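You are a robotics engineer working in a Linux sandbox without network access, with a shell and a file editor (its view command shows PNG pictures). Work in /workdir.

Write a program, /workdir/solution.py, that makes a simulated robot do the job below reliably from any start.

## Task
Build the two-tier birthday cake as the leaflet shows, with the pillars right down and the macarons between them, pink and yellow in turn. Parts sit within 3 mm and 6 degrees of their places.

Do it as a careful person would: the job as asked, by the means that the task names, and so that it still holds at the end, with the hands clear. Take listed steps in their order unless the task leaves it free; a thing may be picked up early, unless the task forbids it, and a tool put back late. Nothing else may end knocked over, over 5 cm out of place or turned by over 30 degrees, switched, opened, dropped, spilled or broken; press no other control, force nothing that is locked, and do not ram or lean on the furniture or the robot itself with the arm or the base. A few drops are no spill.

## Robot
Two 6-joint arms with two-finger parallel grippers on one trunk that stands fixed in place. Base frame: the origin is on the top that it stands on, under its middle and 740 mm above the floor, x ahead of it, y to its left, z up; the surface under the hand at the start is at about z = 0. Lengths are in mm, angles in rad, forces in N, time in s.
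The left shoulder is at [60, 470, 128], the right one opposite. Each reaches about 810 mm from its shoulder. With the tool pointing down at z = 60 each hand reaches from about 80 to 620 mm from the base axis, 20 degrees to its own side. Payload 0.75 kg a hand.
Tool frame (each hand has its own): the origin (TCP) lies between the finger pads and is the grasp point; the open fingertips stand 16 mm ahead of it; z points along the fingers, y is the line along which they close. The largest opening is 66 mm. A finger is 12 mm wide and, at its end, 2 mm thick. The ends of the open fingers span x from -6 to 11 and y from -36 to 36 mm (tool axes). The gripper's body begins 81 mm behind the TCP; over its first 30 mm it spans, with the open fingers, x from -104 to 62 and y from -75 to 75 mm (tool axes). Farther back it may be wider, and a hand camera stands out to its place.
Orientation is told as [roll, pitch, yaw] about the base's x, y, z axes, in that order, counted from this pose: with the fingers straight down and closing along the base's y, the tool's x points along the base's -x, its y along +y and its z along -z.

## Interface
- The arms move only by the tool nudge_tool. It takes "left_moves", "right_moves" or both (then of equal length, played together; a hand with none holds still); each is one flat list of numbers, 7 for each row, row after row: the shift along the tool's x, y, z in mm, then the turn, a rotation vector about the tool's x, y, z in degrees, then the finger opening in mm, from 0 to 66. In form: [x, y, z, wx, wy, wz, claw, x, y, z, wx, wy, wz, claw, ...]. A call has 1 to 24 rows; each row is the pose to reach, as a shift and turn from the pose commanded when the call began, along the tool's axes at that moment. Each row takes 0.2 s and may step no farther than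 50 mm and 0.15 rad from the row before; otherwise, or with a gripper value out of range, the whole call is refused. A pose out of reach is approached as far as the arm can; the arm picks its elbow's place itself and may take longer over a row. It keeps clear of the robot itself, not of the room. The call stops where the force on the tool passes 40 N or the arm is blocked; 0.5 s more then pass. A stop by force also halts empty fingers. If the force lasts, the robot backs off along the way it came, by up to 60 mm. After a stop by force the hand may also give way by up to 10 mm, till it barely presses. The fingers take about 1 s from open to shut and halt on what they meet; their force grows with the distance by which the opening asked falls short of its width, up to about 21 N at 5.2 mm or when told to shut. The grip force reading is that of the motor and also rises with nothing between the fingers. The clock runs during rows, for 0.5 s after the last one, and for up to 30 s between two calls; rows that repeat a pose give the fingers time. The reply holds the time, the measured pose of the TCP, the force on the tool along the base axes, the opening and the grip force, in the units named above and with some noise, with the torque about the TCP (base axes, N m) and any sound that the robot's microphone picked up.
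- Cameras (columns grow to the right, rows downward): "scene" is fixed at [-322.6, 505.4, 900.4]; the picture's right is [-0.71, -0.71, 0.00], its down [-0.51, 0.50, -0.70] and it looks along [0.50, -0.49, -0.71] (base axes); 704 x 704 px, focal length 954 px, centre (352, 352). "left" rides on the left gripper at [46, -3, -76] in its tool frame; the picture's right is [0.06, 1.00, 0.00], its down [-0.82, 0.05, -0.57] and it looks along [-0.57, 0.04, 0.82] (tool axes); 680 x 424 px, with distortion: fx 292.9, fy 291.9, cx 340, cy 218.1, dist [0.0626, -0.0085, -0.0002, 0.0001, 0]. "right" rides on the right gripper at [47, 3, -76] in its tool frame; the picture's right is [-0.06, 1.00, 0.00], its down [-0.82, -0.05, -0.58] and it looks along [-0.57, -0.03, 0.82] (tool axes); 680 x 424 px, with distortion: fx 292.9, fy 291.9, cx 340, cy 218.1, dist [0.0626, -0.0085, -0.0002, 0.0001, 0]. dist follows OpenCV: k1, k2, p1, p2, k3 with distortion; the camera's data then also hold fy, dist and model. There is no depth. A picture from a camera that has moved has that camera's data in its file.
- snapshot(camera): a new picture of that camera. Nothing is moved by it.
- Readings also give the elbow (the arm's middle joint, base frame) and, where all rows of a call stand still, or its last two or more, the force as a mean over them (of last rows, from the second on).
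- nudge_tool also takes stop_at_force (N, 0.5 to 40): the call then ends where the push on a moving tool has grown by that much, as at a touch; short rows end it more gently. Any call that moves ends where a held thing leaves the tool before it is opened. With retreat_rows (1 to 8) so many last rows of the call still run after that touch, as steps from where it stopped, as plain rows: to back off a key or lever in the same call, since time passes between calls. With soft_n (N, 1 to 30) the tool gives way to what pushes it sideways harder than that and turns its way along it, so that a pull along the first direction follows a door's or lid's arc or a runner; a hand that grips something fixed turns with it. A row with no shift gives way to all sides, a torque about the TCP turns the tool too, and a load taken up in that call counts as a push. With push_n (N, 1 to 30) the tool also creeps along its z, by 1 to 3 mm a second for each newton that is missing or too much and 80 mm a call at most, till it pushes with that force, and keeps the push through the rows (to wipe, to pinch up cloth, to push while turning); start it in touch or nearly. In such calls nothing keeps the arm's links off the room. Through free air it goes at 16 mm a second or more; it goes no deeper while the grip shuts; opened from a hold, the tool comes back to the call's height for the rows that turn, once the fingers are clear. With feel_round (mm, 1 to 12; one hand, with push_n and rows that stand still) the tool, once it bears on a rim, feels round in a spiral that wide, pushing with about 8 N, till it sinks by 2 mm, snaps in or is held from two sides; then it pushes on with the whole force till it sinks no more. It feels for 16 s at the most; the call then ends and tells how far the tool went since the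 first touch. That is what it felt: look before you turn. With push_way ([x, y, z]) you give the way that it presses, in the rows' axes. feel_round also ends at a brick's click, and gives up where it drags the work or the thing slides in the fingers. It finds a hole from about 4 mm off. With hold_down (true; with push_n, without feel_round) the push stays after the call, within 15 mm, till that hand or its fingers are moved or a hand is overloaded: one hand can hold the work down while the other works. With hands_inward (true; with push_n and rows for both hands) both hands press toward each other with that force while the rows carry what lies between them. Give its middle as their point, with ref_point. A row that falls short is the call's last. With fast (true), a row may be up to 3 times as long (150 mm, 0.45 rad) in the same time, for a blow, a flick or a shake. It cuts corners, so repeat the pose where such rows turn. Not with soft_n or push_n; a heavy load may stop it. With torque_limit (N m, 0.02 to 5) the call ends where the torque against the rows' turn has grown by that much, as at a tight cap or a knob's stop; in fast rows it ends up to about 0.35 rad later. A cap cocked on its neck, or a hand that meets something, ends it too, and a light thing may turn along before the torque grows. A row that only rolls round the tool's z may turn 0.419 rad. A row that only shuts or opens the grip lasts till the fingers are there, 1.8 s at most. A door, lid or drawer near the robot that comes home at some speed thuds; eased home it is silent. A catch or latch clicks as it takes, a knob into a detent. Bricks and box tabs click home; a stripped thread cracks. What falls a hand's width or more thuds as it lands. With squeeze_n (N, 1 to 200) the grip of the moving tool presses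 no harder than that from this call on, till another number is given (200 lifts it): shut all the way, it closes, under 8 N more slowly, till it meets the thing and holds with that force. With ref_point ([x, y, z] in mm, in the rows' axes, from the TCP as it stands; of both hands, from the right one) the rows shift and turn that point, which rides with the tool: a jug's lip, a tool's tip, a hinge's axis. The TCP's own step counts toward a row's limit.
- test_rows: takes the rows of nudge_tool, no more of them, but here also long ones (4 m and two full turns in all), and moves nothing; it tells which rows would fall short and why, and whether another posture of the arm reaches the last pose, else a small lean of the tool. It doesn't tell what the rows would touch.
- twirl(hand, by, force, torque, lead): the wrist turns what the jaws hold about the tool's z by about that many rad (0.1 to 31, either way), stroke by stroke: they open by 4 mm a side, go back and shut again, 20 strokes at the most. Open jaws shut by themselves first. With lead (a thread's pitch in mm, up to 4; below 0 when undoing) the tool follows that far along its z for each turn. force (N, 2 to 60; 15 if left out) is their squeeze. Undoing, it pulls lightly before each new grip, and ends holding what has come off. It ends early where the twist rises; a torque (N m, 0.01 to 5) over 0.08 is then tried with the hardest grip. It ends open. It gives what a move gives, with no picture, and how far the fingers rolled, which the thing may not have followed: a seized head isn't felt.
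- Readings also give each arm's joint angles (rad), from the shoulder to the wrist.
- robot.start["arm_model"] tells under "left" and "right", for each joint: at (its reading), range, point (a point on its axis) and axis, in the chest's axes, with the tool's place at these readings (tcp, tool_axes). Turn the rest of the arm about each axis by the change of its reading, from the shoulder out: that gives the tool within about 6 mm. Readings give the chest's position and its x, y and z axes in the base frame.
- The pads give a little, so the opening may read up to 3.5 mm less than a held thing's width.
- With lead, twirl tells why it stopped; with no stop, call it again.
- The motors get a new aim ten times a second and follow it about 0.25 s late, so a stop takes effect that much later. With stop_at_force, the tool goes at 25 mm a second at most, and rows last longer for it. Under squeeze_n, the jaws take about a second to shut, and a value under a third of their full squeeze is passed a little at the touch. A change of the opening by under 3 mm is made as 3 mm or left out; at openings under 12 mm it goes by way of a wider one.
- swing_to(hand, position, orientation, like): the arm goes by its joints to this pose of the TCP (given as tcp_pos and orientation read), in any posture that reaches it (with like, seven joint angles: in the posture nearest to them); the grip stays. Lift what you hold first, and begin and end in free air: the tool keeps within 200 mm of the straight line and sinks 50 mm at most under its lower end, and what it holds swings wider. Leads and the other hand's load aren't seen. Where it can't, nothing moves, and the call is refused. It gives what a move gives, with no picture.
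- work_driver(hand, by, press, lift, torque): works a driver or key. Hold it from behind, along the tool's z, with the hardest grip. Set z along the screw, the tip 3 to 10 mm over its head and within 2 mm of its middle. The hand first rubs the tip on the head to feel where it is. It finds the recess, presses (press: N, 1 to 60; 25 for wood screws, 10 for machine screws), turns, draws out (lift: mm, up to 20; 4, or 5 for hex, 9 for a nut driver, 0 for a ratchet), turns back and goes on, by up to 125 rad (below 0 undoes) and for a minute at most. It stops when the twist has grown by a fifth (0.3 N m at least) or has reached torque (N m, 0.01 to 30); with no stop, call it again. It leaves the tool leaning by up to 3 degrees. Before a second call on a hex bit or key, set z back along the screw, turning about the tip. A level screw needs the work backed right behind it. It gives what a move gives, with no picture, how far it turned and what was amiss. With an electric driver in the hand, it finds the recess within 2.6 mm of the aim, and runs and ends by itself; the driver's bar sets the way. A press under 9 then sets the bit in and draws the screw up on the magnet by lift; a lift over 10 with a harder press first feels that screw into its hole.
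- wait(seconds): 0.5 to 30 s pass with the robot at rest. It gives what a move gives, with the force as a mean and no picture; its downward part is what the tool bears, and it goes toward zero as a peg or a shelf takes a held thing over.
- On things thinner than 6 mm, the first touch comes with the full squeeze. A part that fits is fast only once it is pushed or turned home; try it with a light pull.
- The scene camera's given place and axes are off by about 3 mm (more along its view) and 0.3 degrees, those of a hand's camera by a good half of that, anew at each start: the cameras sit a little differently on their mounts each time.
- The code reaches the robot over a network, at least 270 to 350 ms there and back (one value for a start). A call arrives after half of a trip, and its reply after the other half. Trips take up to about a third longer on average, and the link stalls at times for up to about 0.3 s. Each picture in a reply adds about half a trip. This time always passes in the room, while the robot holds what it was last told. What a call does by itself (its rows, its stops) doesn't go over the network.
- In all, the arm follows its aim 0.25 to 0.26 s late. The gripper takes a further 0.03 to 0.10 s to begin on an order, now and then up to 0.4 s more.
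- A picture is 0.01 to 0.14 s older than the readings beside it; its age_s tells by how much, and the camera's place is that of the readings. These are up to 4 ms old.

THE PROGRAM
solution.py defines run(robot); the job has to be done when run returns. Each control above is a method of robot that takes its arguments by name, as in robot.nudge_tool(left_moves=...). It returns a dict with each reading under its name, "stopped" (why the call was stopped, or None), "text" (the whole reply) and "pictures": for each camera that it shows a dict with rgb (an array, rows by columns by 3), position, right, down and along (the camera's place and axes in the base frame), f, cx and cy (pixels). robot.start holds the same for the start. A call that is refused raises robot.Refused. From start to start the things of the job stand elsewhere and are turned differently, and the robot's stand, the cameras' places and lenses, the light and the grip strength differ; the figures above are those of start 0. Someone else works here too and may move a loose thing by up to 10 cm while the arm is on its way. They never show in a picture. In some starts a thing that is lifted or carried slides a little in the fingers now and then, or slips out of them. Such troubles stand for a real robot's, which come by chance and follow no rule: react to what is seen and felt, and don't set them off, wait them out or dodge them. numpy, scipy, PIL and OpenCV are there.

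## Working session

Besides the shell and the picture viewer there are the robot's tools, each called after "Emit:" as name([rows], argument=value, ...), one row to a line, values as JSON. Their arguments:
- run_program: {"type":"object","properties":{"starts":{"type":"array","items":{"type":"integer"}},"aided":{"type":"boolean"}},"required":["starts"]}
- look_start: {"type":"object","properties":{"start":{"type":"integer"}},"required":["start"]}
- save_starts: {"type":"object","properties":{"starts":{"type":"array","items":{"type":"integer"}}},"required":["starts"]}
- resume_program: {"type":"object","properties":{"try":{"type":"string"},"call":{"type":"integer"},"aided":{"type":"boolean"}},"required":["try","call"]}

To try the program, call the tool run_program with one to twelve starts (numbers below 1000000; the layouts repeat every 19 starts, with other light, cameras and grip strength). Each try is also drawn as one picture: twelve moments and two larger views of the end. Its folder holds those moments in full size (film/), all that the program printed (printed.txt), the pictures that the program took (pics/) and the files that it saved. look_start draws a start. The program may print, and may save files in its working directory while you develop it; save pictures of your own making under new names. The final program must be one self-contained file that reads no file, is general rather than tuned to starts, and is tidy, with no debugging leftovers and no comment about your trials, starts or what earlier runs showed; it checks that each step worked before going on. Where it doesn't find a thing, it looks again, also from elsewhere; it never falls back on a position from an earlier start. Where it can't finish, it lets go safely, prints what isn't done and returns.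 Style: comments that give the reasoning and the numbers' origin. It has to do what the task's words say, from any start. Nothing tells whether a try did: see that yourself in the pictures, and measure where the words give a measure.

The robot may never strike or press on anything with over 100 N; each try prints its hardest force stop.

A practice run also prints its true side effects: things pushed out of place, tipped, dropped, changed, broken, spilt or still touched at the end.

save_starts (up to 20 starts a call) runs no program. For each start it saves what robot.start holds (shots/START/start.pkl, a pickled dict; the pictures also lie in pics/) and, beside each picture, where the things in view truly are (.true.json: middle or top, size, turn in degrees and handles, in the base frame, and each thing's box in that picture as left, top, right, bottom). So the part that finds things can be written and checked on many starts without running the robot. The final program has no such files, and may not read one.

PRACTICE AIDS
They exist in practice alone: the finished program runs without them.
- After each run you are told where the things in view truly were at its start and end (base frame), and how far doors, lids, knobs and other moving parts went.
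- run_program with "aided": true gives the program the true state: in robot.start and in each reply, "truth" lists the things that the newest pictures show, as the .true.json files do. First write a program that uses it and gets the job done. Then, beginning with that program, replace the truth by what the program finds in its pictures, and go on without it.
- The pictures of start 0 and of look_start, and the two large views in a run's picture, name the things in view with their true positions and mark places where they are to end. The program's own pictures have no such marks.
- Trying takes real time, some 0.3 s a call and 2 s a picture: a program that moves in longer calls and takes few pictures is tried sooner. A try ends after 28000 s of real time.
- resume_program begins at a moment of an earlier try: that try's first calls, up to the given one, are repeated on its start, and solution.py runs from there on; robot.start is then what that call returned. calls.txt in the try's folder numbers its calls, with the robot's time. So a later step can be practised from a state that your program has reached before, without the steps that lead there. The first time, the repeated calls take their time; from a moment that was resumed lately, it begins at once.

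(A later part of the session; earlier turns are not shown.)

```bash
cd /workdir && cat src/10_geo.py src/20_arm.py
```

```text
import itertools

import cv2
import numpy as np
from scipy.spatial.transform import Rotation

# ------------------------------------------------------------------------------------------------
# Geometry. A pose is a 4 x 4 matrix; lengths are in mm.
# ------------------------------------------------------------------------------------------------

UP = np.array([0.0, 0.0, 1.0])
FINGERS_DOWN = np.diag([-1.0, 1.0, -1.0])      # the tool's axes at the orientation [0, 0, 0]


def turn(vector):
    return cv2.Rodrigues(np.asarray(vector, float))[0]


def turn_of(matrix):
    return Rotation.from_matrix(matrix[:3, :3]).as_rotvec()


def pose(place=(0, 0, 0), axes=None):
    result = np.eye(4)
    result[:3, 3] = place
    if axes is not None:
        result[:3, :3] = axes
    return result


def inverse(frame):
    return pose(-frame[:3, :3].T @ frame[:3, 3], frame[:3, :3].T)


def apply(frame, points):
    return np.asarray(points, float) @ frame[:3, :3].T + frame[:3, 3]


def shifted(frame, shift):
    return pose(frame[:3, 3] + shift, frame[:3, :3])


def small(six):
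    """The pose of a shift (first three) and a rotation vector (last three)."""
    return pose(six[:3], turn(six[3:]))


def about_z(angle):
    return turn(UP * angle)


def heading(angle):
    return np.array([np.cos(angle), np.sin(angle), 0.0])


def bearing(vector):
    return np.arctan2(vector[1], vector[0])


def wrap(angle, period=2 * np.pi):
    return (angle + period / 2) % period - period / 2


def length(vector):
    return float(np.linalg.norm(vector))


def unit(vector):
    return np.asarray(vector, float) / max(length(vector), 1e-9)


def squared_up(axes):
    """The rotation nearest to axes that were given with few digits."""
    left, _, right = np.linalg.svd(np.asarray(axes, float))
    return left @ right


def between(start, end, part):
    swing = turn_of(end[:3, :3] @ start[:3, :3].T)
    return pose(start[:3, 3] + part * (end[:3, 3] - start[:3, 3]), turn(swing * part) @ start[:3, :3])


def tool_axes(yaw, lean=0.0):
    """Fingers down, closing across the heading `yaw`, their tips leaning toward it by `lean`."""
    return about_z(yaw) @ turn([0, -lean, 0]) @ FINGERS_DOWN


class Unknown:
    """A few numbers to be estimated, with what is believed about them so far."""

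    def __init__(self, value, spread):
        self.value = np.array(value, float)
        self.loosen(spread)

    def loosen(self, spread):
        self.cov = np.diag(np.broadcast_to(np.square(spread, dtype=float), self.value.shape))

    @property
    def spread(self):
        return np.sqrt(np.diag(self.cov))


# ------------------------------------------------------------------------------------------------
# The arms
# ------------------------------------------------------------------------------------------------

JOINTS = [0, 1, 3, 4, 5, 6]       # of the seven angles in a reading, the third is no joint
WIDE_OPEN = 66.0

# A joint comes to rest short of its command by its friction, and beyond it by its sag (rad, the
# sag per unit of Arm.load). These are starting values; each arm learns the rest as it moves.
FRICTION = np.array([5.0, 12.0, 8.0, 3.0, 3.0, 5.0]) * 1e-3
SAG = np.array([0.0, 2.8, 3.3, 15.0, 5.0, 0.0]) * 1e-3
# A joint is left alone where its move would shift the fingers by under about a quarter of a mm.
DEAD_BAND = np.array([0.5, 0.6, 0.8, 1.5, 1.5, 4.0]) * 1e-3

# How far an arm truly is from its readings: six joint offsets (rad, largest at the wrist), the
# give of shoulder, elbow and wrist under their load, and the seat of the camera (the given
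# "good half" of 3 mm and 0.3 degrees).
CALIBRATION_SPREAD = np.r_[np.radians([0.5, 0.6, 0.8, 2.0, 2.0, 4.0]), 0.001, 0.002, 0.02,
                           1.5, 1.5, 2.0, np.radians([0.2, 0.2, 0.2])]


class Arm:
    """Kinematics of one arm, what it truly does, and what it was last told."""

    def __init__(self, side, start):
        model = start["arm_model"][side]
        chest = pose(start["chest position"], squared_up(np.transpose(start["chest axes"])))
        self.side = side
        self.points = apply(chest, np.array(model["point"])[JOINTS])
        self.axes = np.array([unit(chest[:3, :3] @ model["axis"][j]) for j in JOINTS])
        self.zero = np.array(model["at"])[JOINTS]
        self.limits = np.array(model["range"])[JOINTS]
        self.home = chest @ pose(model["tcp"], squared_up(np.transpose(model["tool_axes"])))
        self.shoulder = self.points[1]
        self.wrist = apply(inverse(self.home), self.points[4])
        self.stretch = length(self.points[2] - self.points[1]) + length(self.points[4] - self.points[2])
        self.calibration = Unknown(np.zeros(15), CALIBRATION_SPREAD)
        self.opening = WIDE_OPEN
        self.way = np.zeros(6)                  # the way that each joint last moved
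        self.learned = np.zeros((2, 6))         # what the friction model misses, down and up
        self.read(start)
        self.command = self.angles.copy()
        self.mounts = []
        self.note_mount(start["pictures"][side])

    def read(self, reply):
        side = self.side
        axes = Rotation.from_euler("xyz", reply[side + "_orientation"]).as_matrix() @ FINGERS_DOWN
        self.read_pose = pose(reply[side + "_tcp_pos"], axes)
        # The tool's pose has more digits than the joint angles, so these are taken from it.
        self.angles = self.solve(self.read_pose, np.array(reply[side + "_joint angles"])[JOINTS], self.as_read)
        self.force = np.array(reply[side + "_contact_force"])
        self.gap = reply[side + "_opening"]

    def note_mount(self, picture):
        """The camera's given place on the hand, as the median over the pictures so far."""
        mount = inverse(self.read_pose) @ given_pose(picture)
        self.mounts.append(np.r_[mount[:3, 3], turn_of(mount)])
        self.mount = small(np.median(self.mounts, axis=0))

    def chain(self, angles):
        """The tool's pose, and a point and the axis of each joint."""
        axes, shift = np.eye(3), np.zeros(3)
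        points, lines = np.empty((6, 3)), np.empty((6, 3))
        for j in range(6):
            points[j], lines[j] = axes @ self.points[j] + shift, axes @ self.axes[j]
            step = turn(lines[j] * (angles[j] - self.zero[j]))
            axes, shift = step @ axes, step @ (shift - points[j]) + points[j]
        return pose(shift, axes) @ self.home, points, lines

    def load(self, angles):
        """Gravity's torque on each joint, about in N m, from rough masses of arm and hand."""
        tool, points, lines = self.chain(angles)
        torque = np.zeros(6)
        for middle, mass, last in (((points[1] + points[2]) / 2, 0.8, 2), ((points[2] + points[4]) / 2, 0.7, 3),
                                   (apply(tool, [0, 0, -120]), 0.8, 6)):
            arms = middle - points[:last]
            torque[:last] += mass * (lines[:last, 1] * arms[:, 0] - lines[:last, 0] * arms[:, 1]) / 100
        return torque

    def as_read(self, angles):
        return self.chain(angles)

    def truly(self, angles):
        value = self.calibration.value
        give = np.array([0, value[6], value[7], value[8], value[8], 0])
        return self.chain(angles + value[:6] + give * self.load(angles))

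    @property
    def tool(self):
        """Where the tool truly is."""
        return self.truly(self.angles)[0]

    @property
    def camera(self):
        """The camera's true pose in the tool's frame."""
        return self.mount @ small(self.calibration.value[9:])

    def solve(self, goal, seed, model=None):
        """Joint angles near the seed that bring the tool to the goal, or as near as they can."""
        angles = np.array(seed, float)
        weight = np.array([1, 1, 1, 200, 200, 200.0])
        for _ in range(30):
            tool, points, lines = (model or self.truly)(angles)
            miss = np.r_[goal[:3, 3] - tool[:3, 3], turn_of(goal[:3, :3] @ tool[:3, :3].T)] * weight
            if length(miss) < 0.02:
                break
            slope = np.vstack([np.cross(lines, tool[:3, 3] - points).T, lines.T]) * weight[:, None]
            step = np.linalg.solve(slope.T @ slope + np.eye(6), slope.T @ miss)
            angles = np.clip(angles + step * min(1, 0.4 / np.abs(step).max()), *self.limits.T)
        return angles

    def posture(self, goal, spare=20.0):
        """The joint angles of the usual elbow-up posture at the goal, or None if it is a strain."""
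        wrist = apply(goal, self.wrist) - self.shoulder
        if length(wrist) > self.stretch - spare or length(wrist[:2]) < 70:
            return None
        seed = np.array([0, 0.2, 1.3, 0, 1.5, 0])
        seed[0] = self.zero[0] + self.axes[0][2] * wrap(bearing(wrist) - bearing(self.points[4] - self.shoulder))
        tool, _, lines = self.chain(seed)
        roll = wrap(bearing(goal[:3, 1]) - bearing(tool[:3, 1]))
        seed[5] = wrap(roll * np.sign(lines[5][2]))
        angles = self.solve(goal, seed)
        return angles if self.at_ease(angles) and length(self.truly(angles)[0][:3, 3] - goal[:3, 3]) < 0.5 else None

    def at_ease(self, angles):
        """Clear of the joints' ends, and of the straight wrist, where two of them spin wildly."""
        inside = (angles > self.limits[:, 0] + 0.1) & (angles < self.limits[:, 1] - 0.1)
        return bool(inside.all()) and angles[4] > 0.3 and abs(angles[3]) < 1.9

    def lead(self, angles, way):
        """How far the command has to be ahead of these angles for a joint that moves this way."""
        learned = np.where(way > 0, self.learned[1], np.where(way < 0, self.learned[0], self.learned.mean(0)))
        return FRICTION * way - SAG * self.load(angles) + learned

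    def commands(self, poses):
        """The joint commands under which the true tool goes through these poses."""
        aim, way, wanted = self.angles.copy(), self.way.copy(), self.angles
        # A joint that goes on the same way keeps the lead that it has now: if it stuck short of
        # its last aim, it is thereby pushed harder.
        rest = np.clip(self.command - aim - self.lead(aim, way), -0.6 * FRICTION, 0.6 * FRICTION + 0.004)
        rest = np.where(way < 0, np.clip(self.command - aim - self.lead(aim, way), -0.6 * FRICTION - 0.004,
                                         0.6 * FRICTION), rest)
        result, moved = [], np.zeros(6, bool)
        for goal in poses:
            wanted = self.solve(goal, wanted)
            step = wanted - aim
            moves = np.abs(step) > DEAD_BAND
            rest = np.where(moves & (np.sign(step) != way), 0.0, rest * np.exp(-np.abs(step) / 0.2))
            way, aim, moved = np.where(moves, np.sign(step), way), np.where(moves, wanted, aim), moved | moves
            result.append(aim + self.lead(aim, way) + rest)
        return result, way

    def learn(self, before):
        """After a free move: note how much lead the joints that did move have turned out to need."""
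        miss = self.command - self.angles - self.lead(self.angles, self.way)
        for j in np.flatnonzero(np.abs(self.angles - before) > 0.006):
            self.learned[int(self.way[j] > 0), j] += 0.3 * np.clip(miss[j], -FRICTION[j], FRICTION[j])


def given_pose(picture):
    return pose(picture["position"], squared_up(np.transpose([picture["right"], picture["down"], picture["along"]])))


def sampled(corners, step):
    """Poses along the corners, at most `step` mm (or its worth in turn) apart, easing in and out."""
    legs = [max(length(b[:3, 3] - a[:3, 3]), 280 * length(turn_of(inverse(a) @ b)), 1e-3)
            for a, b in zip(corners, corners[1:])]
    marks = np.r_[0, np.cumsum(legs)]
    count = int(np.ceil(marks[-1] / step))
    speeds = np.r_[0.5, np.ones(count - 1), 0.6, 0.25] if count > 1 else np.ones(1 + (marks[-1] > 5))
    poses = []
    for way in np.cumsum(speeds) / speeds.sum() * marks[-1]:
        leg = min(np.searchsorted(marks, way, side="right") - 1, len(legs) - 1)
        poses.append(between(corners[leg], corners[leg + 1], (way - marks[leg]) / legs[leg]))
    return poses


class Body:
    """Both arms: turns true poses into rows, and pictures into views."""

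    def __init__(self, robot):
        self.robot = robot
        self.left, self.right = self.arms = Arm("left", robot.start), Arm("right", robot.start)
        self.gains = {}

    def other(self, arm):
        return self.right if arm is self.left else self.left

    def take(self, reply):
        for arm in self.arms:
            arm.read(reply)
        return reply

    def anchor(self, arm):
        """Rows count from the commanded pose, which no reading tells; a swing to the spot sets it."""
        arm.way = np.zeros(6)
        arm.command = arm.angles + arm.lead(arm.angles, arm.way)
        goal = arm.chain(arm.command)[0]
        orientation = Rotation.from_matrix(goal[:3, :3] @ FINGERS_DOWN).as_euler("xyz")
        self.take(self.robot.swing_to(hand=arm.side, position=goal[:3, 3].tolist(), orientation=orientation.tolist(),
                                      like=np.insert(arm.angles, 2, 0.0).tolist()))

    def play(self, plans, **options):
        """Sends lists of joint commands, one list an arm. Returns the last reply."""
        count = max(len(plan) for plan in plans.values())
        steps = [{arm: plan[min(k, len(plan) - 1)] for arm, plan in plans.items()} for k in range(count)]
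        rows, last = [], {arm: arm.command for arm in plans}
        for step in steps:
            # A row may step 50 mm and 0.15 rad at most.
            jumps = [inverse(arm.chain(last[arm])[0]) @ arm.chain(step[arm])[0] for arm in plans]
            parts = int(max(max(length(jump[:3, 3]) / 46, length(turn_of(jump)) / 0.138) for jump in jumps)) + 1
            rows += [{arm: last[arm] + (step[arm] - last[arm]) * (k + 1) / parts for arm in plans} for k in range(parts)]
            last = step
        for batch in np.array_split(rows, -(-len(rows) // 24)):
            moves = {}
            for arm in plans:
                back = inverse(arm.chain(arm.command)[0])
                shifts = [back @ arm.chain(row[arm])[0] for row in batch]
                moves[arm.side + "_moves"] = [float(v) for shift in shifts
                                              for v in (*shift[:3, 3], *np.degrees(turn_of(shift)), arm.opening)]
            reply = self.take(self.robot.nudge_tool(**moves, **options))
            for arm in plans:
                arm.command = batch[-1][arm]
            if reply["stopped"]:
                for arm in plans:
                    arm.command = arm.angles + arm.lead(arm.angles, 0 * arm.way)
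                break
        return reply

    def move(self, paths, step=32.0, **options):
        """Takes each arm's true tool through its list of poses."""
        plans, before = {}, {arm: arm.angles for arm in paths}
        for arm, corners in paths.items():
            plans[arm], arm.way = arm.commands(sampled([arm.tool] + list(corners), step))
        reply = self.play(plans, **options)
        if not reply["stopped"]:
            for arm in paths:
                arm.learn(before[arm])
        return reply

    def settle(self, arm, goal, point=(0, 0, 0), sideways=0.8, upright=2.0, tries=5):
        """Corrects until a point of the tool is this near to its place. Returns what is left."""
        for attempt in range(tries + 1):
            miss = apply(goal, point) - apply(arm.tool, point)
            if attempt == tries or (length(miss[:2]) <= sideways and abs(miss[2]) <= upright):
                return miss
            self.move({arm: [goal]}, step=12.0)

    def grip(self, arm, opening, squeeze=200, rows=1):
        arm.opening = opening
        return self.play({arm: [arm.command] * rows}, squeeze_n=squeeze)

    def look(self, arm):
        picture = self.robot.snapshot(camera=arm.side)["pictures"][arm.side]
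        arm.note_mount(picture)
        return View(picture, self.gains.get(arm.side, 1.0), arm)
```

```bash
cd /workdir && cat src/30_vision.py dev/dv.py dev/a8.py dev/xlib.py
```

```text
# ------------------------------------------------------------------------------------------------
# Seeing: a thing's outline is drawn into the pictures where it is believed to be, the true edges
# are sought across it, and the beliefs are corrected until both agree.
# ------------------------------------------------------------------------------------------------

# What a calibrated arm's pose may still be off by in one picture (mm, rad).
VIEW_SPREAD = np.r_[0.4, 0.4, 0.4, np.radians([0.12, 0.12, 0.12])]


class View:
    """A picture, with the means to go between its pixels and the base frame."""

    def __init__(self, picture, gain, arm=None):
        self.arm = arm
        self.raw = picture["rgb"]
        self.height, self.width = self.raw.shape[:2]
        self.lens = np.array([[picture["f"], 0, picture["cx"] - 0.5],
                              [0, picture.get("fy", picture["f"]), picture["cy"] - 0.5], [0, 0, 1]])
        self.distortion = np.array(picture.get("dist", np.zeros(5)), float)
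        self.given = given_pose(picture)
        self.error = Unknown(np.zeros(6), VIEW_SPREAD)
        self.blocked = np.zeros(self.raw.shape[:2], np.uint8)
        if arm:
            self.angles = arm.solve(self.given @ inverse(arm.mount), arm.angles, arm.as_read)
            self.gap = arm.gap
            self.cached = (None, None)
        self.balance(gain)

    def balance(self, gain):
        self.rgb = cv2.GaussianBlur(self.raw.astype(np.float32), (0, 0), 0.6) * np.float32(gain)

    @property
    def tool(self):
        key = self.arm.calibration.value.tobytes()
        if self.cached[0] != key:
            self.cached = (key, self.arm.truly(self.angles)[0])
        return self.cached[1] @ small(self.error.value)

    @property
    def camera(self):
        return self.tool @ self.arm.camera if self.arm else self.given @ small(self.error.value)

    def pixels(self, local):
        """Pixels of points in the camera's frame; NaN far outside of its field."""
        flat = local[..., :2] / np.maximum(local[..., 2:], 1e-3)
        square = np.sum(flat ** 2, axis=-1, keepdims=True)
        flat = flat * np.where(square < 4, 1 + self.distortion[0] * square + self.distortion[1] * square ** 2, np.nan)
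        return flat * self.lens.diagonal()[:2] + self.lens[:2, 2]

    def project(self, points):
        return self.pixels(apply(inverse(self.camera), points))

    def on_level(self, pixels, height):
        """Where the rays of these pixels meet the level at this height."""
        flat = cv2.undistortPoints(np.array(pixels, float).reshape(-1, 1, 2), self.lens, self.distortion)[:, 0]
        camera = self.camera
        rays = np.c_[flat, np.ones(len(flat))] @ camera[:3, :3].T
        return camera[:3, 3] + rays * ((height - camera[2, 3]) / np.minimum(rays[:, 2], -1e-3))[:, None]

    def shows(self, pixels, margin=3):
        """Which pixels lie in the picture and not behind the hand's own fingers."""
        pixels = np.nan_to_num(pixels, nan=-99)
        x, y = pixels[..., 0], pixels[..., 1]
        inside = (x >= margin) & (y >= margin) & (x < self.width - 1 - margin) & (y < self.height - 1 - margin)
        rows, columns = np.clip(y, 0, self.height - 1).astype(int), np.clip(x, 0, self.width - 1).astype(int)
        return inside & (self.blocked[rows, columns] == 0)

    def sample(self, pixels, image=None):
        image = self.rgb if image is None else image
        flat = np.nan_to_num(pixels, nan=-99).astype(np.float32).reshape(-1, 2)
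        padded = np.resize(flat, (-(-len(flat) // 512), 512, 2))
        values = cv2.remap(image, padded, None, cv2.INTER_LINEAR, borderMode=cv2.BORDER_REPLICATE)
        return values.reshape(-1, *image.shape[2:])[:len(flat)].reshape(*pixels.shape[:-1], *image.shape[2:])


def ramp(value, low, high):
    return np.clip((value - low) / (high - low), 0, 1)


def likeness(kind, rgb):
    """From 0 to 1: how much colours look like a kind of thing, the work top being grey at 128."""
    red, green, blue = (rgb[..., k] + 6 for k in range(3))
    if kind == "blue":
        return ramp(blue / red, 1.25, 1.7)
    if kind == "sponge":          # the inside of a hole, from tan at its rim to black
        return np.maximum(ramp(red / blue, 1.05, 1.25), ramp(-green, -60, -40) * ramp(-blue / red, -1.3, -1.1))
    if kind == "white":
        return ramp(green, 110, 150) * ramp(-np.abs(np.log(red / blue)), -0.35, -0.22)
    if kind == "red":
        return ramp(red / green, 1.9, 2.6) * ramp(red, 50, 80)
    if kind == "pink":
        return ramp(red / green, 1.2, 1.42) * ramp(blue / green, 0.85, 1.0) * ramp(green, 45, 70)
    if kind == "yellow":
        return ramp(green / blue, 1.4, 1.9) * ramp(-red / green, -1.65, -1.45) * ramp(green, 45, 80)
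    if kind == "gold":
        return ramp(green / blue, 1.25, 1.6) * ramp(red / green, 1.0, 1.1)
    if kind == "wood":
        return ramp(red / blue, 1.25, 1.5) * ramp(-red / green, -1.7, -1.5) * ramp(-green / blue, -2.1, -1.8)
    return ramp(-rgb.max(axis=-1), -85, -60)      # the robot's black


def edge_likeness(kind, inner, outer):
    """How much the colours on both sides of an edge look like the border of this kind of thing."""
    if kind == "sponge":
        glaze = np.maximum(ramp(outer[..., 2] / (outer[..., 0] + 6), 1.0, 1.2), ramp(outer[..., 1], 130, 170))
        return likeness(kind, inner) * glaze * ramp(outer[..., 2], 45, 65)
    if kind == "white":
        step = ramp(inner[..., 1] / (outer[..., 1] + 6), 1.03, 1.15)
        return likeness(kind, inner) * np.maximum(step, 1 - likeness(kind, outer))
    return likeness(kind, inner) * (1 - 0.9 * likeness(kind, outer))


def ring(radius, height, count=32, middle=(0, 0)):
    angles = np.arange(count) * 2 * np.pi / count
    return np.c_[middle[0] + radius * np.cos(angles), middle[1] + radius * np.sin(angles), np.full(count, height)]


def turned(profile, count=32, middle=(0, 0)):
    """The corners of a convex round body with these (height, radius) pairs."""
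    return np.vstack([ring(radius, height, count, middle) for height, radius in profile])


class Thing:
    """Convex pieces, each (kind, corners), and a pose: a rough one and an estimated correction.

    A thing in a hand has its pose in that hand's frame.
    """

    def __init__(self, pieces, rough, spread, holder=None):
        self.pieces = pieces
        self.put(rough, spread, holder)

    def put(self, rough, spread, holder=None):
        self.rough, self.holder = rough, holder
        self.error = Unknown(np.zeros(6), np.maximum(spread, 1e-6))

    @property
    def local(self):
        return self.rough @ small(self.error.value)

    def frame(self, views=()):
        if self.holder is None:
            return self.local
        return next((view.tool for view in views if view.arm is self.holder), self.holder.tool) @ self.local

    @property
    def place(self):
        return self.frame()[:3, 3]


def outline(view, pieces, frame, spacing=3.5):
    """Points on the pieces' silhouette: where on the thing, their outward normals, their pieces."""
    to_camera = inverse(view.camera) @ frame
    hulls = []
    for number, (kind, corners) in enumerate(pieces):
        local = apply(to_camera, corners)
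        if local[:, 2].min() > 8:
            # The hull is taken without the lens's distortion, where straight edges are straight.
            flat = (local[:, :2] / local[:, 2:] * view.lens[0, 0]).astype(np.float32)
            order = cv2.convexHull(flat, returnPoints=False)[:, 0]
            hulls.append((number, kind, corners[order], flat[order], local[order, 2]))
    found = []
    for number, kind, corners, flat, depths in hulls:
        sides = np.roll(flat, -1, axis=0) - flat
        marks = np.r_[0, np.cumsum(np.linalg.norm(sides, axis=1))]
        count = int(np.clip(marks[-1] / spacing, 16, 160))
        ways = (np.arange(count) + 0.5) * marks[-1] / count
        side = np.searchsorted(marks, ways) - 1
        after = (side + 1) % len(flat)
        part = (ways - marks[side]) / (marks[side + 1] - marks[side])
        spots = flat[side] + sides[side] * part[:, None]
        part = part * depths[side] / (part * depths[side] + (1 - part) * depths[after])
        points = corners[side] + (corners[after] - corners[side]) * part[:, None]
        normals = np.c_[sides[side, 1], -sides[side, 0]] / np.linalg.norm(sides[side], axis=1)[:, None]
        free = np.ones(count, bool)
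        for other, other_kind, _, border, _ in hulls:
            if other != number and other_kind == kind:
                edges = np.roll(border, -1, axis=0) - border
                offsets = (spots + 1.5 * normals)[:, None] - border
                free &= ~(offsets[..., 0] * edges[:, 1] - offsets[..., 1] * edges[:, 0] < 0).all(axis=1)
        # The normals in the picture proper follow from a small step along the silhouette.
        local = apply(to_camera, points)
        along = view.pixels(local + np.c_[-normals[:, 1], normals[:, 0], np.zeros(count)] * 0.01) - view.pixels(local)
        normals = np.c_[along[:, 1], -along[:, 0]] / np.linalg.norm(along, axis=1)[:, None]
        free &= view.shows(view.pixels(local))
        found.append((points[free], normals[free], np.full(free.sum(), number)))
    if not found:
        return np.zeros((0, 3)), np.zeros((0, 2)), np.zeros(0, int)
    return tuple(np.concatenate(column) for column in zip(*found))


def seek_edges(view, pixels, normals, kinds, reach):
    """The best edge within `reach` pixels along each normal, and whether there is one."""
    ways = np.arange(-reach - 3, reach + 3.01, 0.5)
    spots = pixels[:, None] + normals[:, None] * ways[:, None]
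    colours, seen = view.sample(spots), view.shows(spots, 0)
    # The slope is taken over 2 px; the colours of both sides 2 px from the edge, past the blur.
    slope = np.linalg.norm(colours[:, 8:-4] - colours[:, 4:-8], axis=2)
    score = np.zeros_like(slope)
    for kind in set(kinds):
        rows = kinds == kind
        score[rows] = edge_likeness(kind, colours[rows, 2:-10], colours[rows, 10:-2])
    score *= np.sqrt(ramp(slope, 8, 70)) * seen[:, 2:-10] * seen[:, 10:-2] * (1 - 0.4 * (ways[6:-6] / reach) ** 2)
    score[:, 1:-1] *= (slope[:, 1:-1] >= slope[:, :-2]) & (slope[:, 1:-1] >= slope[:, 2:])
    best = 1 + score[:, 1:-1].argmax(axis=1)
    rows = np.arange(len(best))
    before, peak, after = slope[rows, best - 1], slope[rows, best], slope[rows, best + 1]
    way = ways[6:-6][best] + 0.25 * np.clip((before - after) / np.minimum(before - 2 * peak + after, -1e-6), -1, 1)
    return pixels + normals * way[:, None], score[rows, best] > 0.2


def fit(views, things, reaches=(8, 5, 3, 2), also=(), fixed=()):
    """Corrects the things' poses, the views' own errors and `also` by what the views show.

    Returns, for each thing and view, how many outline points of each piece were in sight and how
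    many of these lie on an edge of their kind.
    """
    unknowns = [view.error for view in views] + [thing.error for thing in things if thing not in fixed] + list(also)
    slots, size = {}, 0
    for unknown in unknowns:
        slots[unknown] = np.arange(size, size + len(unknown.value))
        size += len(unknown.value)
    prior = np.concatenate([unknown.value for unknown in unknowns])
    scale = np.concatenate([unknown.spread for unknown in unknowns])
    belief = np.zeros((size, size))
    for unknown, slot in slots.items():
        belief[np.ix_(slot, slot)] = np.linalg.inv(unknown.cov / np.outer(scale[slot], scale[slot]))
    tally = {}
    for reach in reaches:
        matches = []
        for view, thing in itertools.product(views, things):
            frame = thing.frame(views)
            points, normals, numbers = outline(view, thing.pieces, frame)
            count = len(thing.pieces)
            tally[thing, view] = np.bincount(numbers, minlength=count), np.zeros(count, int)
            if len(points):
                kinds = np.array([thing.pieces[number][0] for number in numbers])
                edges, good = seek_edges(view, view.project(apply(frame, points)), normals, kinds, reach)
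                if good.sum() >= 5:
                    matches.append((view, thing, points[good], normals[good], edges[good], numbers[good]))
        for _ in range(2):
            normal = belief.copy()
            pull = belief @ ((prior - np.concatenate([unknown.value for unknown in unknowns])) / scale)
            for view, thing, points, normals, edges, numbers in matches:
                def misses():
                    spots = view.project(apply(thing.frame(views), points))
                    return np.nan_to_num(np.sum((spots - edges) * normals, axis=1))

                involved = [view] + [other for other in views if other.arm and other.arm is thing.holder]
                used = {v.error for v in involved} | {v.arm.calibration for v in involved if v.arm} | {thing.error}
                miss, columns, slopes = misses(), [], []
                for unknown in (u for u in unknowns if u in used):
                    for k, column in enumerate(slots[unknown]):
                        if scale[column] > 1e-5:
                            unknown.value[k] += 0.01 * scale[column]
                            slopes.append((misses() - miss) / 0.01)
                            unknown.value[k] -= 0.01 * scale[column]
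                            columns.append(column)
                # Neighbouring edge points err alike, so each counts as if it were good to 1 px only.
                weight = 1 / (1 + (miss / max(0.7, reach / 3)) ** 2)
                slopes = np.array(slopes)
                normal[np.ix_(columns, columns)] += (slopes * weight) @ slopes.T
                pull[columns] -= slopes @ (weight * miss)
                tally[thing, view][1][:] = np.bincount(numbers[np.abs(miss) < 1.3], minlength=len(thing.pieces))
            step = np.linalg.solve(normal, pull) * scale
            for unknown, slot in slots.items():
                unknown.value += step[slot]
    cov = np.linalg.inv(normal) * np.outer(scale, scale)
    for unknown, slot in slots.items():
        unknown.cov = cov[np.ix_(slot, slot)]
    return tally


"""dev helpers: load src modules, draw overlays"""
import sys,os,glob,pickle,json
import numpy as np, cv2
np.set_printoptions(suppress=True,linewidth=200,precision=2)
for f in sorted(glob.glob('/workdir/src/[0-7]*.py')): exec(compile(open(f).read(),f,'exec'))
def overlay(view,things,views=None,sc=2,box=None):
    im=cv2.resize(np.clip(view.rgb,0,255).astype(np.uint8),None,fx=sc,fy=sc,interpolation=cv2.INTER_CUBIC)[...,::-1].copy()
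    for t in things:
        fr=t.frame(views or [view]); pts,nr,num=outline(view,t.pieces,fr)
        if not len(pts): continue
        px=view.project(apply(fr,pts)); e,g=seek_edges(view,px,nr,np.array([t.pieces[n][0] for n in num]),2)
        for p,q,ok in zip(px,e,g):
            cv2.circle(im,tuple(int(v) for v in np.round((p+.5)*sc-.5)),1,(0,255,0) if ok and np.linalg.norm(p-q)<1.3 else (0,0,255),-1)
    if view.blocked.any():
        cs,_=cv2.findContours(cv2.resize(view.blocked,None,fx=sc,fy=sc,interpolation=cv2.INTER_NEAREST),cv2.RETR_LIST,cv2.CHAIN_APPROX_SIMPLE); cv2.drawContours(im,cs,-1,(255,255,0),1)
    if box: im=im[int(box[1]*sc):int(box[3]*sc),int(box[0]*sc):int(box[2]*sc)]
    return im
def sheet(ims,cols,out):
    H=max(i.shape[0] for i in ims);W=max(i.shape[1] for i in ims)
    rows=-(-len(ims)//cols); M=np.zeros((H*rows,W*cols,3),np.uint8)
    for k,i in enumerate(ims): M[k//cols*H:k//cols*H+i.shape[0],k%cols*W:k%cols*W+i.shape[1]]=i
    cv2.imwrite(out,M)
def measure(views,make,x0,sig,things,iters=6,also=(),reach=2):
    """fit shape numbers x (make(x) sets things' pieces) by alternating with pose fits: coordinate search on edge misses"""
    from scipy.optimize import least_squares
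    x=np.array(x0,float)
    for it in range(iters):
        make(x); M=[]
        for v in views:
            for t in things:
                fr=t.frame([v]); pts,nr,num=outline(v,t.pieces,fr)
                if len(pts)<5: continue
                e,g=seek_edges(v,v.project(apply(fr,pts)),nr,np.array([t.pieces[n][0] for n in num]),reach)
                # each point follows its two nearest corners (segment) 
                W=[]
                for p,n in zip(pts[g],num[g]):
                    C=t.pieces[n][1]; D=C-p; d=np.linalg.norm(D,axis=1)+1e-9; U=D/d[:,None]; G=U@U.T; G=G+1e-6*(d[:,None]+d[None]); a,b=np.unravel_index(G.argmin(),G.shape); W.append((n,a,b,d[a]/(d[a]+d[b])))
                if W: M.append((v,t,W,nr[g],e[g]))
        us=[v.error for v in views]+[t.error for t in things]; 
        u0=[u.value.copy() for u in us]
        def res(y):
            make(y[:len(x)]); out=[(y[:len(x)]-x0)/sig]
            for k,u in enumerate(us):
                u.value=y[len(x)+6*k:len(x)+6*k+6].copy(); out.append(u.value/(VIEW_SPREAD*1.5 if k<len(views) else things[k-len(views)].sp))
            for v,t,W,nr,e in M:
                off=np.r_[0,np.cumsum([len(p[1]) for p in t.pieces])]; C=np.vstack([p[1] for p in t.pieces]); W=np.array(W); n=W[:,0].astype(int)
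                P=C[off[n]+W[:,1].astype(int)]*(1-W[:,3:])+C[off[n]+W[:,2].astype(int)]*W[:,3:]
                out.append(np.nan_to_num(((v.project(apply(t.frame([v]),P))-e)*nr).sum(1))/0.5)
            return np.concatenate(out)
        y0=np.r_[x,np.concatenate(u0)]
        r=least_squares(res,y0,loss='cauchy',x_scale=np.r_[sig,np.tile(VIEW_SPREAD,len(us))],max_nfev=4); res(r.x); x=r.x[:len(x)]
        print(it,x,'rms %.2f'%(0.5*np.std(r.fun)),len(r.fun))
    return x
from dv import *
L=pickle.load(open('/workdir/runs/004_start3/log.pkl','rb')); S=L[0]
class Rb: start=S
B=Body(Rb); V=[];VS=[]
for o in L[1:]:
    if o['tag'] in('go','swing'): B.take(o)
    if o['tag'] in('big','small'):
        arm=B.left if o['cam']=='left' else B.right; p=o['pictures'][o['cam']]; arm.note_mount(p)
        (V if o['tag']=='big' else VS).append(View(p,128/np.array([125,115,93.] if arm is B.left else [130,123,105.]),arm))
def bigp(x): return [('blue',turned([(x[3],x[0]),(70-x[1],x[0]),(70-x[1]*.29,x[0]-x[1]*.29),(70,x[0]-x[1])],72))]+[('sponge',ring(x[4],70,24,x[2]*heading(np.pi/4+k*np.pi/2))) for k in range(4)]
x0=[95,4,56,7.4,7.4]
big=Thing(bigp(x0),pose([328,19,0],about_z(np.radians(-87))),[.5,.5,0,0,0,.005]); big.sp=np.array([.5,.5,1e-3,1e-6,1e-6,.005])
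import time;t=time.time()
W=V[::2]
ta=fit(W,[big],(24,12,8,5,3,2),also=[a.calibration for a in B.arms]); print(time.time()-t)
for a in B.arms: print(np.degrees(a.calibration.value[:6]),a.calibration.value[6:9]*1e3,a.calibration.value[9:12],np.degrees(a.calibration.value[12:]),'\n',np.degrees(a.calibration.spread[:6]),a.calibration.spread[6:9]*1e3,a.calibration.spread[9:12])
print(big.error.value)
for v in V[1::2]:
    ta=fit([v],[big],(5,3,2),fixed=[big]); print(v.error.value[:3],np.degrees(v.error.value[3:]),*ta[big,v])
def mk(x): big.pieces=bigp(x)
measure(W[::2],mk,x0,np.array([2,2,1,2,.5]),[big],3)
sheet([overlay(v,[big],sc=1.5,box=(130,0,550,260)) for v in (W[0],W[1],W[5],W[15])],2,'/workdir/v/a.png')
pickle.dump((B.arms,VS),open('/workdir/v/s3.pkl','wb'))
import numpy as np, pickle, time, os
from scipy.spatial.transform import Rotation as Rot
R0=np.diag([-1.,1,-1])
def Rof(o): return Rot.from_euler('xyz',o).as_matrix()@R0
def oof(R): return Rot.from_matrix(R@R0).as_euler('xyz')
def Rz(a): return Rot.from_euler('z',a,degrees=True).as_matrix()
def Ry(a): return Rot.from_euler('y',a,degrees=True).as_matrix()
def Rx(a): return Rot.from_euler('x',a,degrees=True).as_matrix()
CAM={'left':np.array([46,-3,-76.]),'right':np.array([47,3,-76.])}
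class X:
    def __init__(s,robot):
        s.r=robot; s.last=robot.start; s.cmd={}; s.op={h:robot.start[h+'_opening'] for h in('left','right')}; s.log=[]
    def swing(s,h,p,R,like=None):
        kw={} if like is None else {'like':list(like)}
        s.last=s.r.swing_to(hand=h,position=[float(x) for x in p],orientation=[float(x) for x in oof(R)],**kw)
        s.cmd[h]=(np.array(p,float),R); s.pr(h,'swing')
    def pr(s,h,tag):
        l=s.last;p,R=s.cmd[h]
        s.log.append({**{k:v for k,v in l.items() if k not in('truth','pictures')},'cmd':dict(s.cmd),'tag':tag,'hand':h})
        print(tag,h,'t',l['time_s'],'cmd',p.round(1),oof(R).round(3),'dp',(np.array(l[h+'_tcp_pos'])-p).round(1),'dr',np.degrees(Rot.from_matrix(Rof(l[h+'_orientation'])@R.T).as_rotvec()).round(2),'F',l[h+'_contact_force'],'op',l[h+'_opening'],l[h+'_gripper_force'],l['stopped'],file=open('dbg.txt','a'))
    def rows(s,h,p,R,op,step,hold):
        p0,Ra=s.cmd[h]; d=Ra.T@(np.array(p,float)-p0); w=Rot.from_matrix(Ra.T@R).as_rotvec()
        n=max(1,int(np.ceil(max(np.linalg.norm(d)/step,np.linalg.norm(w)/0.14))))
        return [[*(d*min(k,n)/n),*np.degrees(w*min(k,n)/n),op] for k in range(1,n+1+hold)]
    def go(s,h,p,R=None,op=None,step=35,hold=0,**kw):
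        if R is None: R=s.cmd[h][1]
        if op is not None: s.op[h]=op
        rows=s.rows(h,p,R,s.op[h],step,hold)
        if len(rows)>24:
            p0,Ra=s.cmd[h]
            s.go(h,(p0+p)/2,Ra@Rot.from_rotvec(Rot.from_matrix(Ra.T@R).as_rotvec()/2).as_matrix(),None,step,0,**kw)
            return s.go(h,p,R,None,step,hold,**kw)
        s.last=s.r.nudge_tool(**{h+'_moves':[float(x) for r in rows for x in r]},**kw)
        s.cmd[h]=(np.array(p,float),R); s.pr(h,'go'); return s.last
    def snap(s,c,tag=''):
        t=time.time(); o=s.r.snapshot(camera=c); o=dict(o); o['tag']=tag; o['cam']=c; o['cmd']=dict(s.cmd); s.log.append(o); return o
    def save(s): pickle.dump(s.log,open('log.pkl','wb'))
```

View /workdir/start0/pics/000_scene.png

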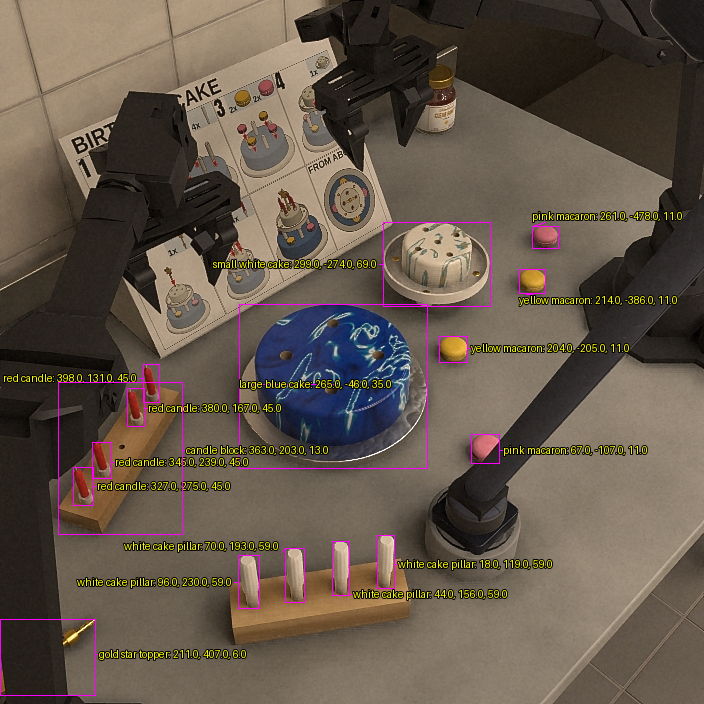

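```bash
cd /workdir && ls runs/003_start18/pics | grep png | tr '\n' ' ' && cat dev/mont.py dev/crop.py tab.py && python3 tab.py && cat shots/0/pics/000_scene.true.json | head -c 2500
```

```text
000_left.png 000_right.png 000_scene.png 004_right.png 007_right.png 009_right.png 011_right.png 014_right.png 016_right.png 018_right.png 021_right.png 023_right.png 025_right.png 028_right.png 030_right.png 033_right.png 036_left.png 038_left.png 041_left.png 043_left.png 047_left.png 049_left.png 052_left.png 053_scene.png import sys,cv2,numpy as np
# usage: mont.py out cols scale files...
out,cols,sc=sys.argv[1],int(sys.argv[2]),float(sys.argv[3])
ims=[]
for f in sys.argv[4:]:
    im=cv2.imread(f); im=cv2.resize(im,None,fx=sc,fy=sc,interpolation=cv2.INTER_AREA if sc<1 else cv2.INTER_CUBIC)
    cv2.putText(im,f.split('/')[-1][:-4],(3,14),0,0.45,(0,255,0),1); ims.append(im)
H=max(i.shape[0] for i in ims);W=max(i.shape[1] for i in ims)
rows=-(-len(ims)//cols); M=np.zeros((H*rows,W*cols,3),np.uint8)
for k,i in enumerate(ims): M[k//cols*H:k//cols*H+i.shape[0],k%cols*W:k%cols*W+i.shape[1]]=i
cv2.imwrite(out,M)
import sys,cv2,numpy as np
# crop.py out cols scale file:x0,y0,x1,y1 ...
out,cols,sc=sys.argv[1],int(sys.argv[2]),float(sys.argv[3]); ims=[]
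for a in sys.argv[4:]:
    f,b=a.split(':'); x0,y0,x1,y1=map(int,b.split(','))
    im=cv2.resize(cv2.imread(f)[y0:y1,x0:x1],None,fx=sc,fy=sc,interpolation=cv2.INTER_CUBIC)
    cv2.putText(im,f.split('/')[-1][:-4],(3,14),0,0.45,(0,255,0),1); ims.append(im)
H=max(i.shape[0] for i in ims);W=max(i.shape[1] for i in ims)
rows=-(-len(ims)//cols); M=np.zeros((H*rows,W*cols,3),np.uint8)
for k,i in enumerate(ims): M[k//cols*H:k//cols*H+i.shape[0],k%cols*W:k%cols*W+i.shape[1]]=i
cv2.imwrite(out,M)
import json,glob
for i in range(19):
    T={}
    for f in glob.glob(f'shots/{i}/pics/*.true.json'):
        for t in json.load(open(f))['things']:
            T[(t['name'],tuple(t['centre']))]=t
    def g(n): return [t for (k,_),t in T.items() if k==n]
    def s(t): return f"({t['centre'][0]:.0f},{t['centre'][1]:.0f},{t['yaw']:.0f})"
    import numpy as np
    P=g('white cake pillar');C=g('red candle')
    print(i,'big',*map(s,g('large blue cake')),'sm',*map(s,g('small white cake')),'star',*map(s,g('gold star topper')),'pil',np.mean([p['centre'][:2] for p in P],0).round(),P[0]['yaw'],'can',np.mean([p['centre'][:2] for p in C],0).round(),C[0]['yaw'],'leaf',*map(s,g('cake leaflet')), 'mac',*[f"({t['centre'][0]:.0f},{t['centre'][1]:.0f})" for t in g('pink macaron')+g('yellow macaron')])
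    o=set(k for k,_ in T)-{'large blue cake','small white cake','gold star topper','white cake pillar','red candle','cake leaflet','pink macaron','yellow macaron','pillar block','candle block','steel riser ring'}
    if o: print('    ',[(n,g(n)[0]['centre'],g(n)[0]['size']) for n in o])
0 big (265,-46,-90) sm (299,-274,-106) star (211,407,178) pil [ 57. 174.] -125.0 can [362. 203.] -64.0 leaf mac (67,-107) (261,-478) (204,-205) (214,-386)
1 big (299,59,-92) sm (356,-193,-102) star (440,256,-166) pil [209. 314.] -100.0 can [366. 336.] -69.0 leaf mac (351,-106) (144,-273) (178,-178) (207,-266)
2 big (292,-92,86) sm (380,-386,-110) star (491,-70,39) pil [310. 151.] -84.0 can [404. 169.] -86.0 leaf mac (260,-258) (197,-382) (357,-297) (281,-448)
3 big (328,19,-87) sm (315,-212,-92) star (433,282,-87) pil [180. 290.] -99.0 can [291. 264.] -90.0 leaf mac (94,-97) (268,-364) (136,-255) (210,-200)
4 big (368,6,-96) sm (370,-272,-71) star (304,435,-116) pil [324. 254.] -85.0 can [434. 253.] -82.0 leaf mac (137,-96) (381,-388) (203,-185) (270,-257)
5 big (223,12,-90) sm (277,-246,-93) star (393,118,-39) pil [168. 262.] -60.0 can [290. 286.] -85.0 leaf (544,-50,-89) mac (119,-168) (61,-297) (236,-153) (289,-360)
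6 big (364,-35,-86) sm (384,-292,-96) star pil [318. 250.] -101.0 can [444. 218.] -82.0 leaf mac (164,-135) (303,-451) (301,-239) (172,-341)
7 big (243,63,-94) sm (329,-174,-70) star (429,378,-177) pil [200. 300.] -74.0 can [330. 337.] -95.0 leaf mac (146,-119) (260,-353) (210,-155) (146,-215)
8 big (310,0,-90) sm (329,-261,-113) star (268,311,163) pil [167. 278.] -92.0 can [357. 252.] -117.0 leaf mac (122,-129) (119,-348) (159,-238) (210,-335)
9 big (350,57,-88) sm (387,-197,-127) star (475,270,174) pil [215. 304.] -80.0 can [356. 351.] -92.0 leaf mac (169,-30) (208,-304) (221,-125) (346,-294)
10 big (319,-40,-180) sm (373,-278,-98) star (312,287,-124) pil [224. 207.] -70.0 can [390. 228.] -119.0 leaf mac (149,-114) (199,-311) (145,-225) (381,-389)
11 big (323,7,-95) sm (349,-235,-66) star (140,244,14) pil [253. 275.] -101.0 can [417. 272.] -71.0 leaf mac (152,-164) (331,-394) (222,-241) (234,-171)
12 big (316,-49,-91) sm (390,-312,-89) star (388,296,58) pil [128. 140.] -108.0 can [264. 196.] -90.0 leaf mac (190,-224) (296,-384) (226,-297) (120,-315)
13 big (318,-31,-88) sm (381,-314,-97) star (127,231,136) pil [306. 212.] -90.0 can [471. 211.] -107.0 leaf mac (150,-185) (181,-407) (265,-228) (171,-331)
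14 big (203,-37,-95) sm (253,-330,-114) star (342,265,-38) pil [128. 238.] -115.0 can [268. 229.] -81.0 leaf (479,13,-98) mac (-1,-113) (139,-298) (219,-240) (62,-284)
15 big (254,-12,-85) sm (384,-281,-78) star (241,415,-135) pil [150. 236.] -111.0 can [398. 234.] -64.0 leaf (605,0,-91) mac (279,-179) (345,-386)
16 big (239,-4,-99) sm (267,-289,-109) star (367,378,21) pil [196. 256.] -63.0 can [300. 260.] -90.0 leaf mac (47,-162) (192,-400) (119,-219) (183,-193)
17 big (311,50,-105) sm (437,-202,-103) star (315,476,84) pil [268. 309.] -64.0 can [400. 310.] -90.0 leaf mac (314,-134) (199,-305) (186,-135) (367,-302)
18 big (189,-10,-85) sm (257,-250,-93) star (94,310,-118) pil [223. 281.] -95.0 can [310. 276.] -90.0 leaf (494,95,-93) mac (140,-175) (238,-381) (59,-191) (134,-245)
{"time_s": 0.0, "things": [{"name": "large blue cake", "centre": [265.0, -46.0, 35.0], "size": [236.0, 236.0, 70.0], "yaw": -90.0, "tilt": 0, "foot_top_z": [0.0, 70.0], "box": [239, 304, 427, 468]}, {"name": "white cake pillar", "centre": [96.0, 230.0, 59.0], "size": [16.0, 16.0, 110.0], "yaw": -125.0, "tilt": 0, "foot_top_z": [4.0, 114.0], "box": [238, 555, 259, 608]}, {"name": "white cake pillar", "centre": [70.0, 193.0, 59.0], "size": [16.0, 16.0, 110.0], "yaw": -125.0, "tilt": 0, "foot_top_z": [4.0, 114.0], "box": [285, 548, 304, 602]}, {"name": "white cake pillar", "centre": [44.0, 156.0, 59.0], "size": [16.0, 16.0, 110.0], "yaw": -125.0, "tilt": 0, "foot_top_z": [4.0, 114.0], "box": [332, 541, 349, 595]}, {"name": "white cake pillar", "centre": [18.0, 119.0, 59.0], "size": [16.0, 16.0, 110.0], "yaw": -125.0, "tilt": 0, "foot_top_z": [4.0, 114.0], "box": [377, 535, 394, 588]}, {"name": "pink macaron", "centre": [67.0, -107.0, 11.0], "size": [36.0, 36.0, 21.0], "yaw": -16.0, "tilt": 0, "foot_top_z":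 [0.0, 21.0], "box": [471, 434, 499, 463]}, {"name": "yellow macaron", "centre": [204.0, -205.0, 11.0], "size": [36.0, 36.0, 21.0], "yaw": -86.0, "tilt": 0, "foot_top_z": [0.0, 21.0], "box": [439, 336, 467, 362]}, {"name": "pink macaron", "centre": [261.0, -478.0, 11.0], "size": [36.0, 36.0, 21.0], "yaw": -76.0, "tilt": 0, "foot_top_z": [0.0, 21.0], "box": [532, 226, 558, 248]}, {"name": "yellow macaron", "centre": [214.0, -386.0, 11.0], "size": [36.0, 36.0, 21.0], "yaw": 76.0, "tilt": 0, "foot_top_z": [0.0, 21.0], "box": [519, 269, 545, 293]}, {"name": "small white cake", "centre": [299.0, -274.0, 69.0], "size": [144.0, 144.0, 54.0], "yaw": -106.0, "tilt": 0, "foot_top_z": [42.0, 96.0], "box": [383, 222, 490, 306]}, {"name": "red candle", "centre": [327.0, 275.0, 45.0], "size": [14.0, 14.0, 81.0], "yaw": -64.0, "tilt": 0, "foot_top_z": [4.0, 85.0], "box": [73, 467, 93, 505]}, {"name": "red candle", "centre": [345.0, 239.0, 45.0], "size": [14.0, 14.0, 81.0], "yaw": -64.0, "tilt": 0, "foot_top_z": [4.0, 85.0], "box": [92, 442, 111, 478]}, {"name": "red candle", "centre": [380.0, 167.0, 45.0], "size": [14.0, 14.0, 81.0], "yaw": -64.0, "tilt": 0, "foot_top_z": [4.0, 85.0], "box": [127, 388, 144, 426]}, {"name": "red candle", "centre": [398.0, 131.0, 45.0], "size": [14.0, 14.0, 81.0], "yaw": -64.0, "tilt": 0, "foot_top_z": [4.0, 85.0], "box": [143, 364, 159, 402]}, {"name": "gold star topper", "centre": [211.0, 407.0, 6.0], "size": [40.0, 14.0, 116.0], "yaw": 17
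```

```bash
cd /workdir && P=runs/003_start18/pics; python3 dev/mont.py v/a.png 2 1 $P/007_right.png $P/009_right.png $P/011_right.png $P/014_right.png $P/025_right.png $P/028_right.png && python3 dev/mont.py v/b.png 2 1 $P/030_right.png $P/038_left.png $P/043_left.png $P/047_left.png $P/049_left.png $P/052_left.png
```

```text
(no output)
```

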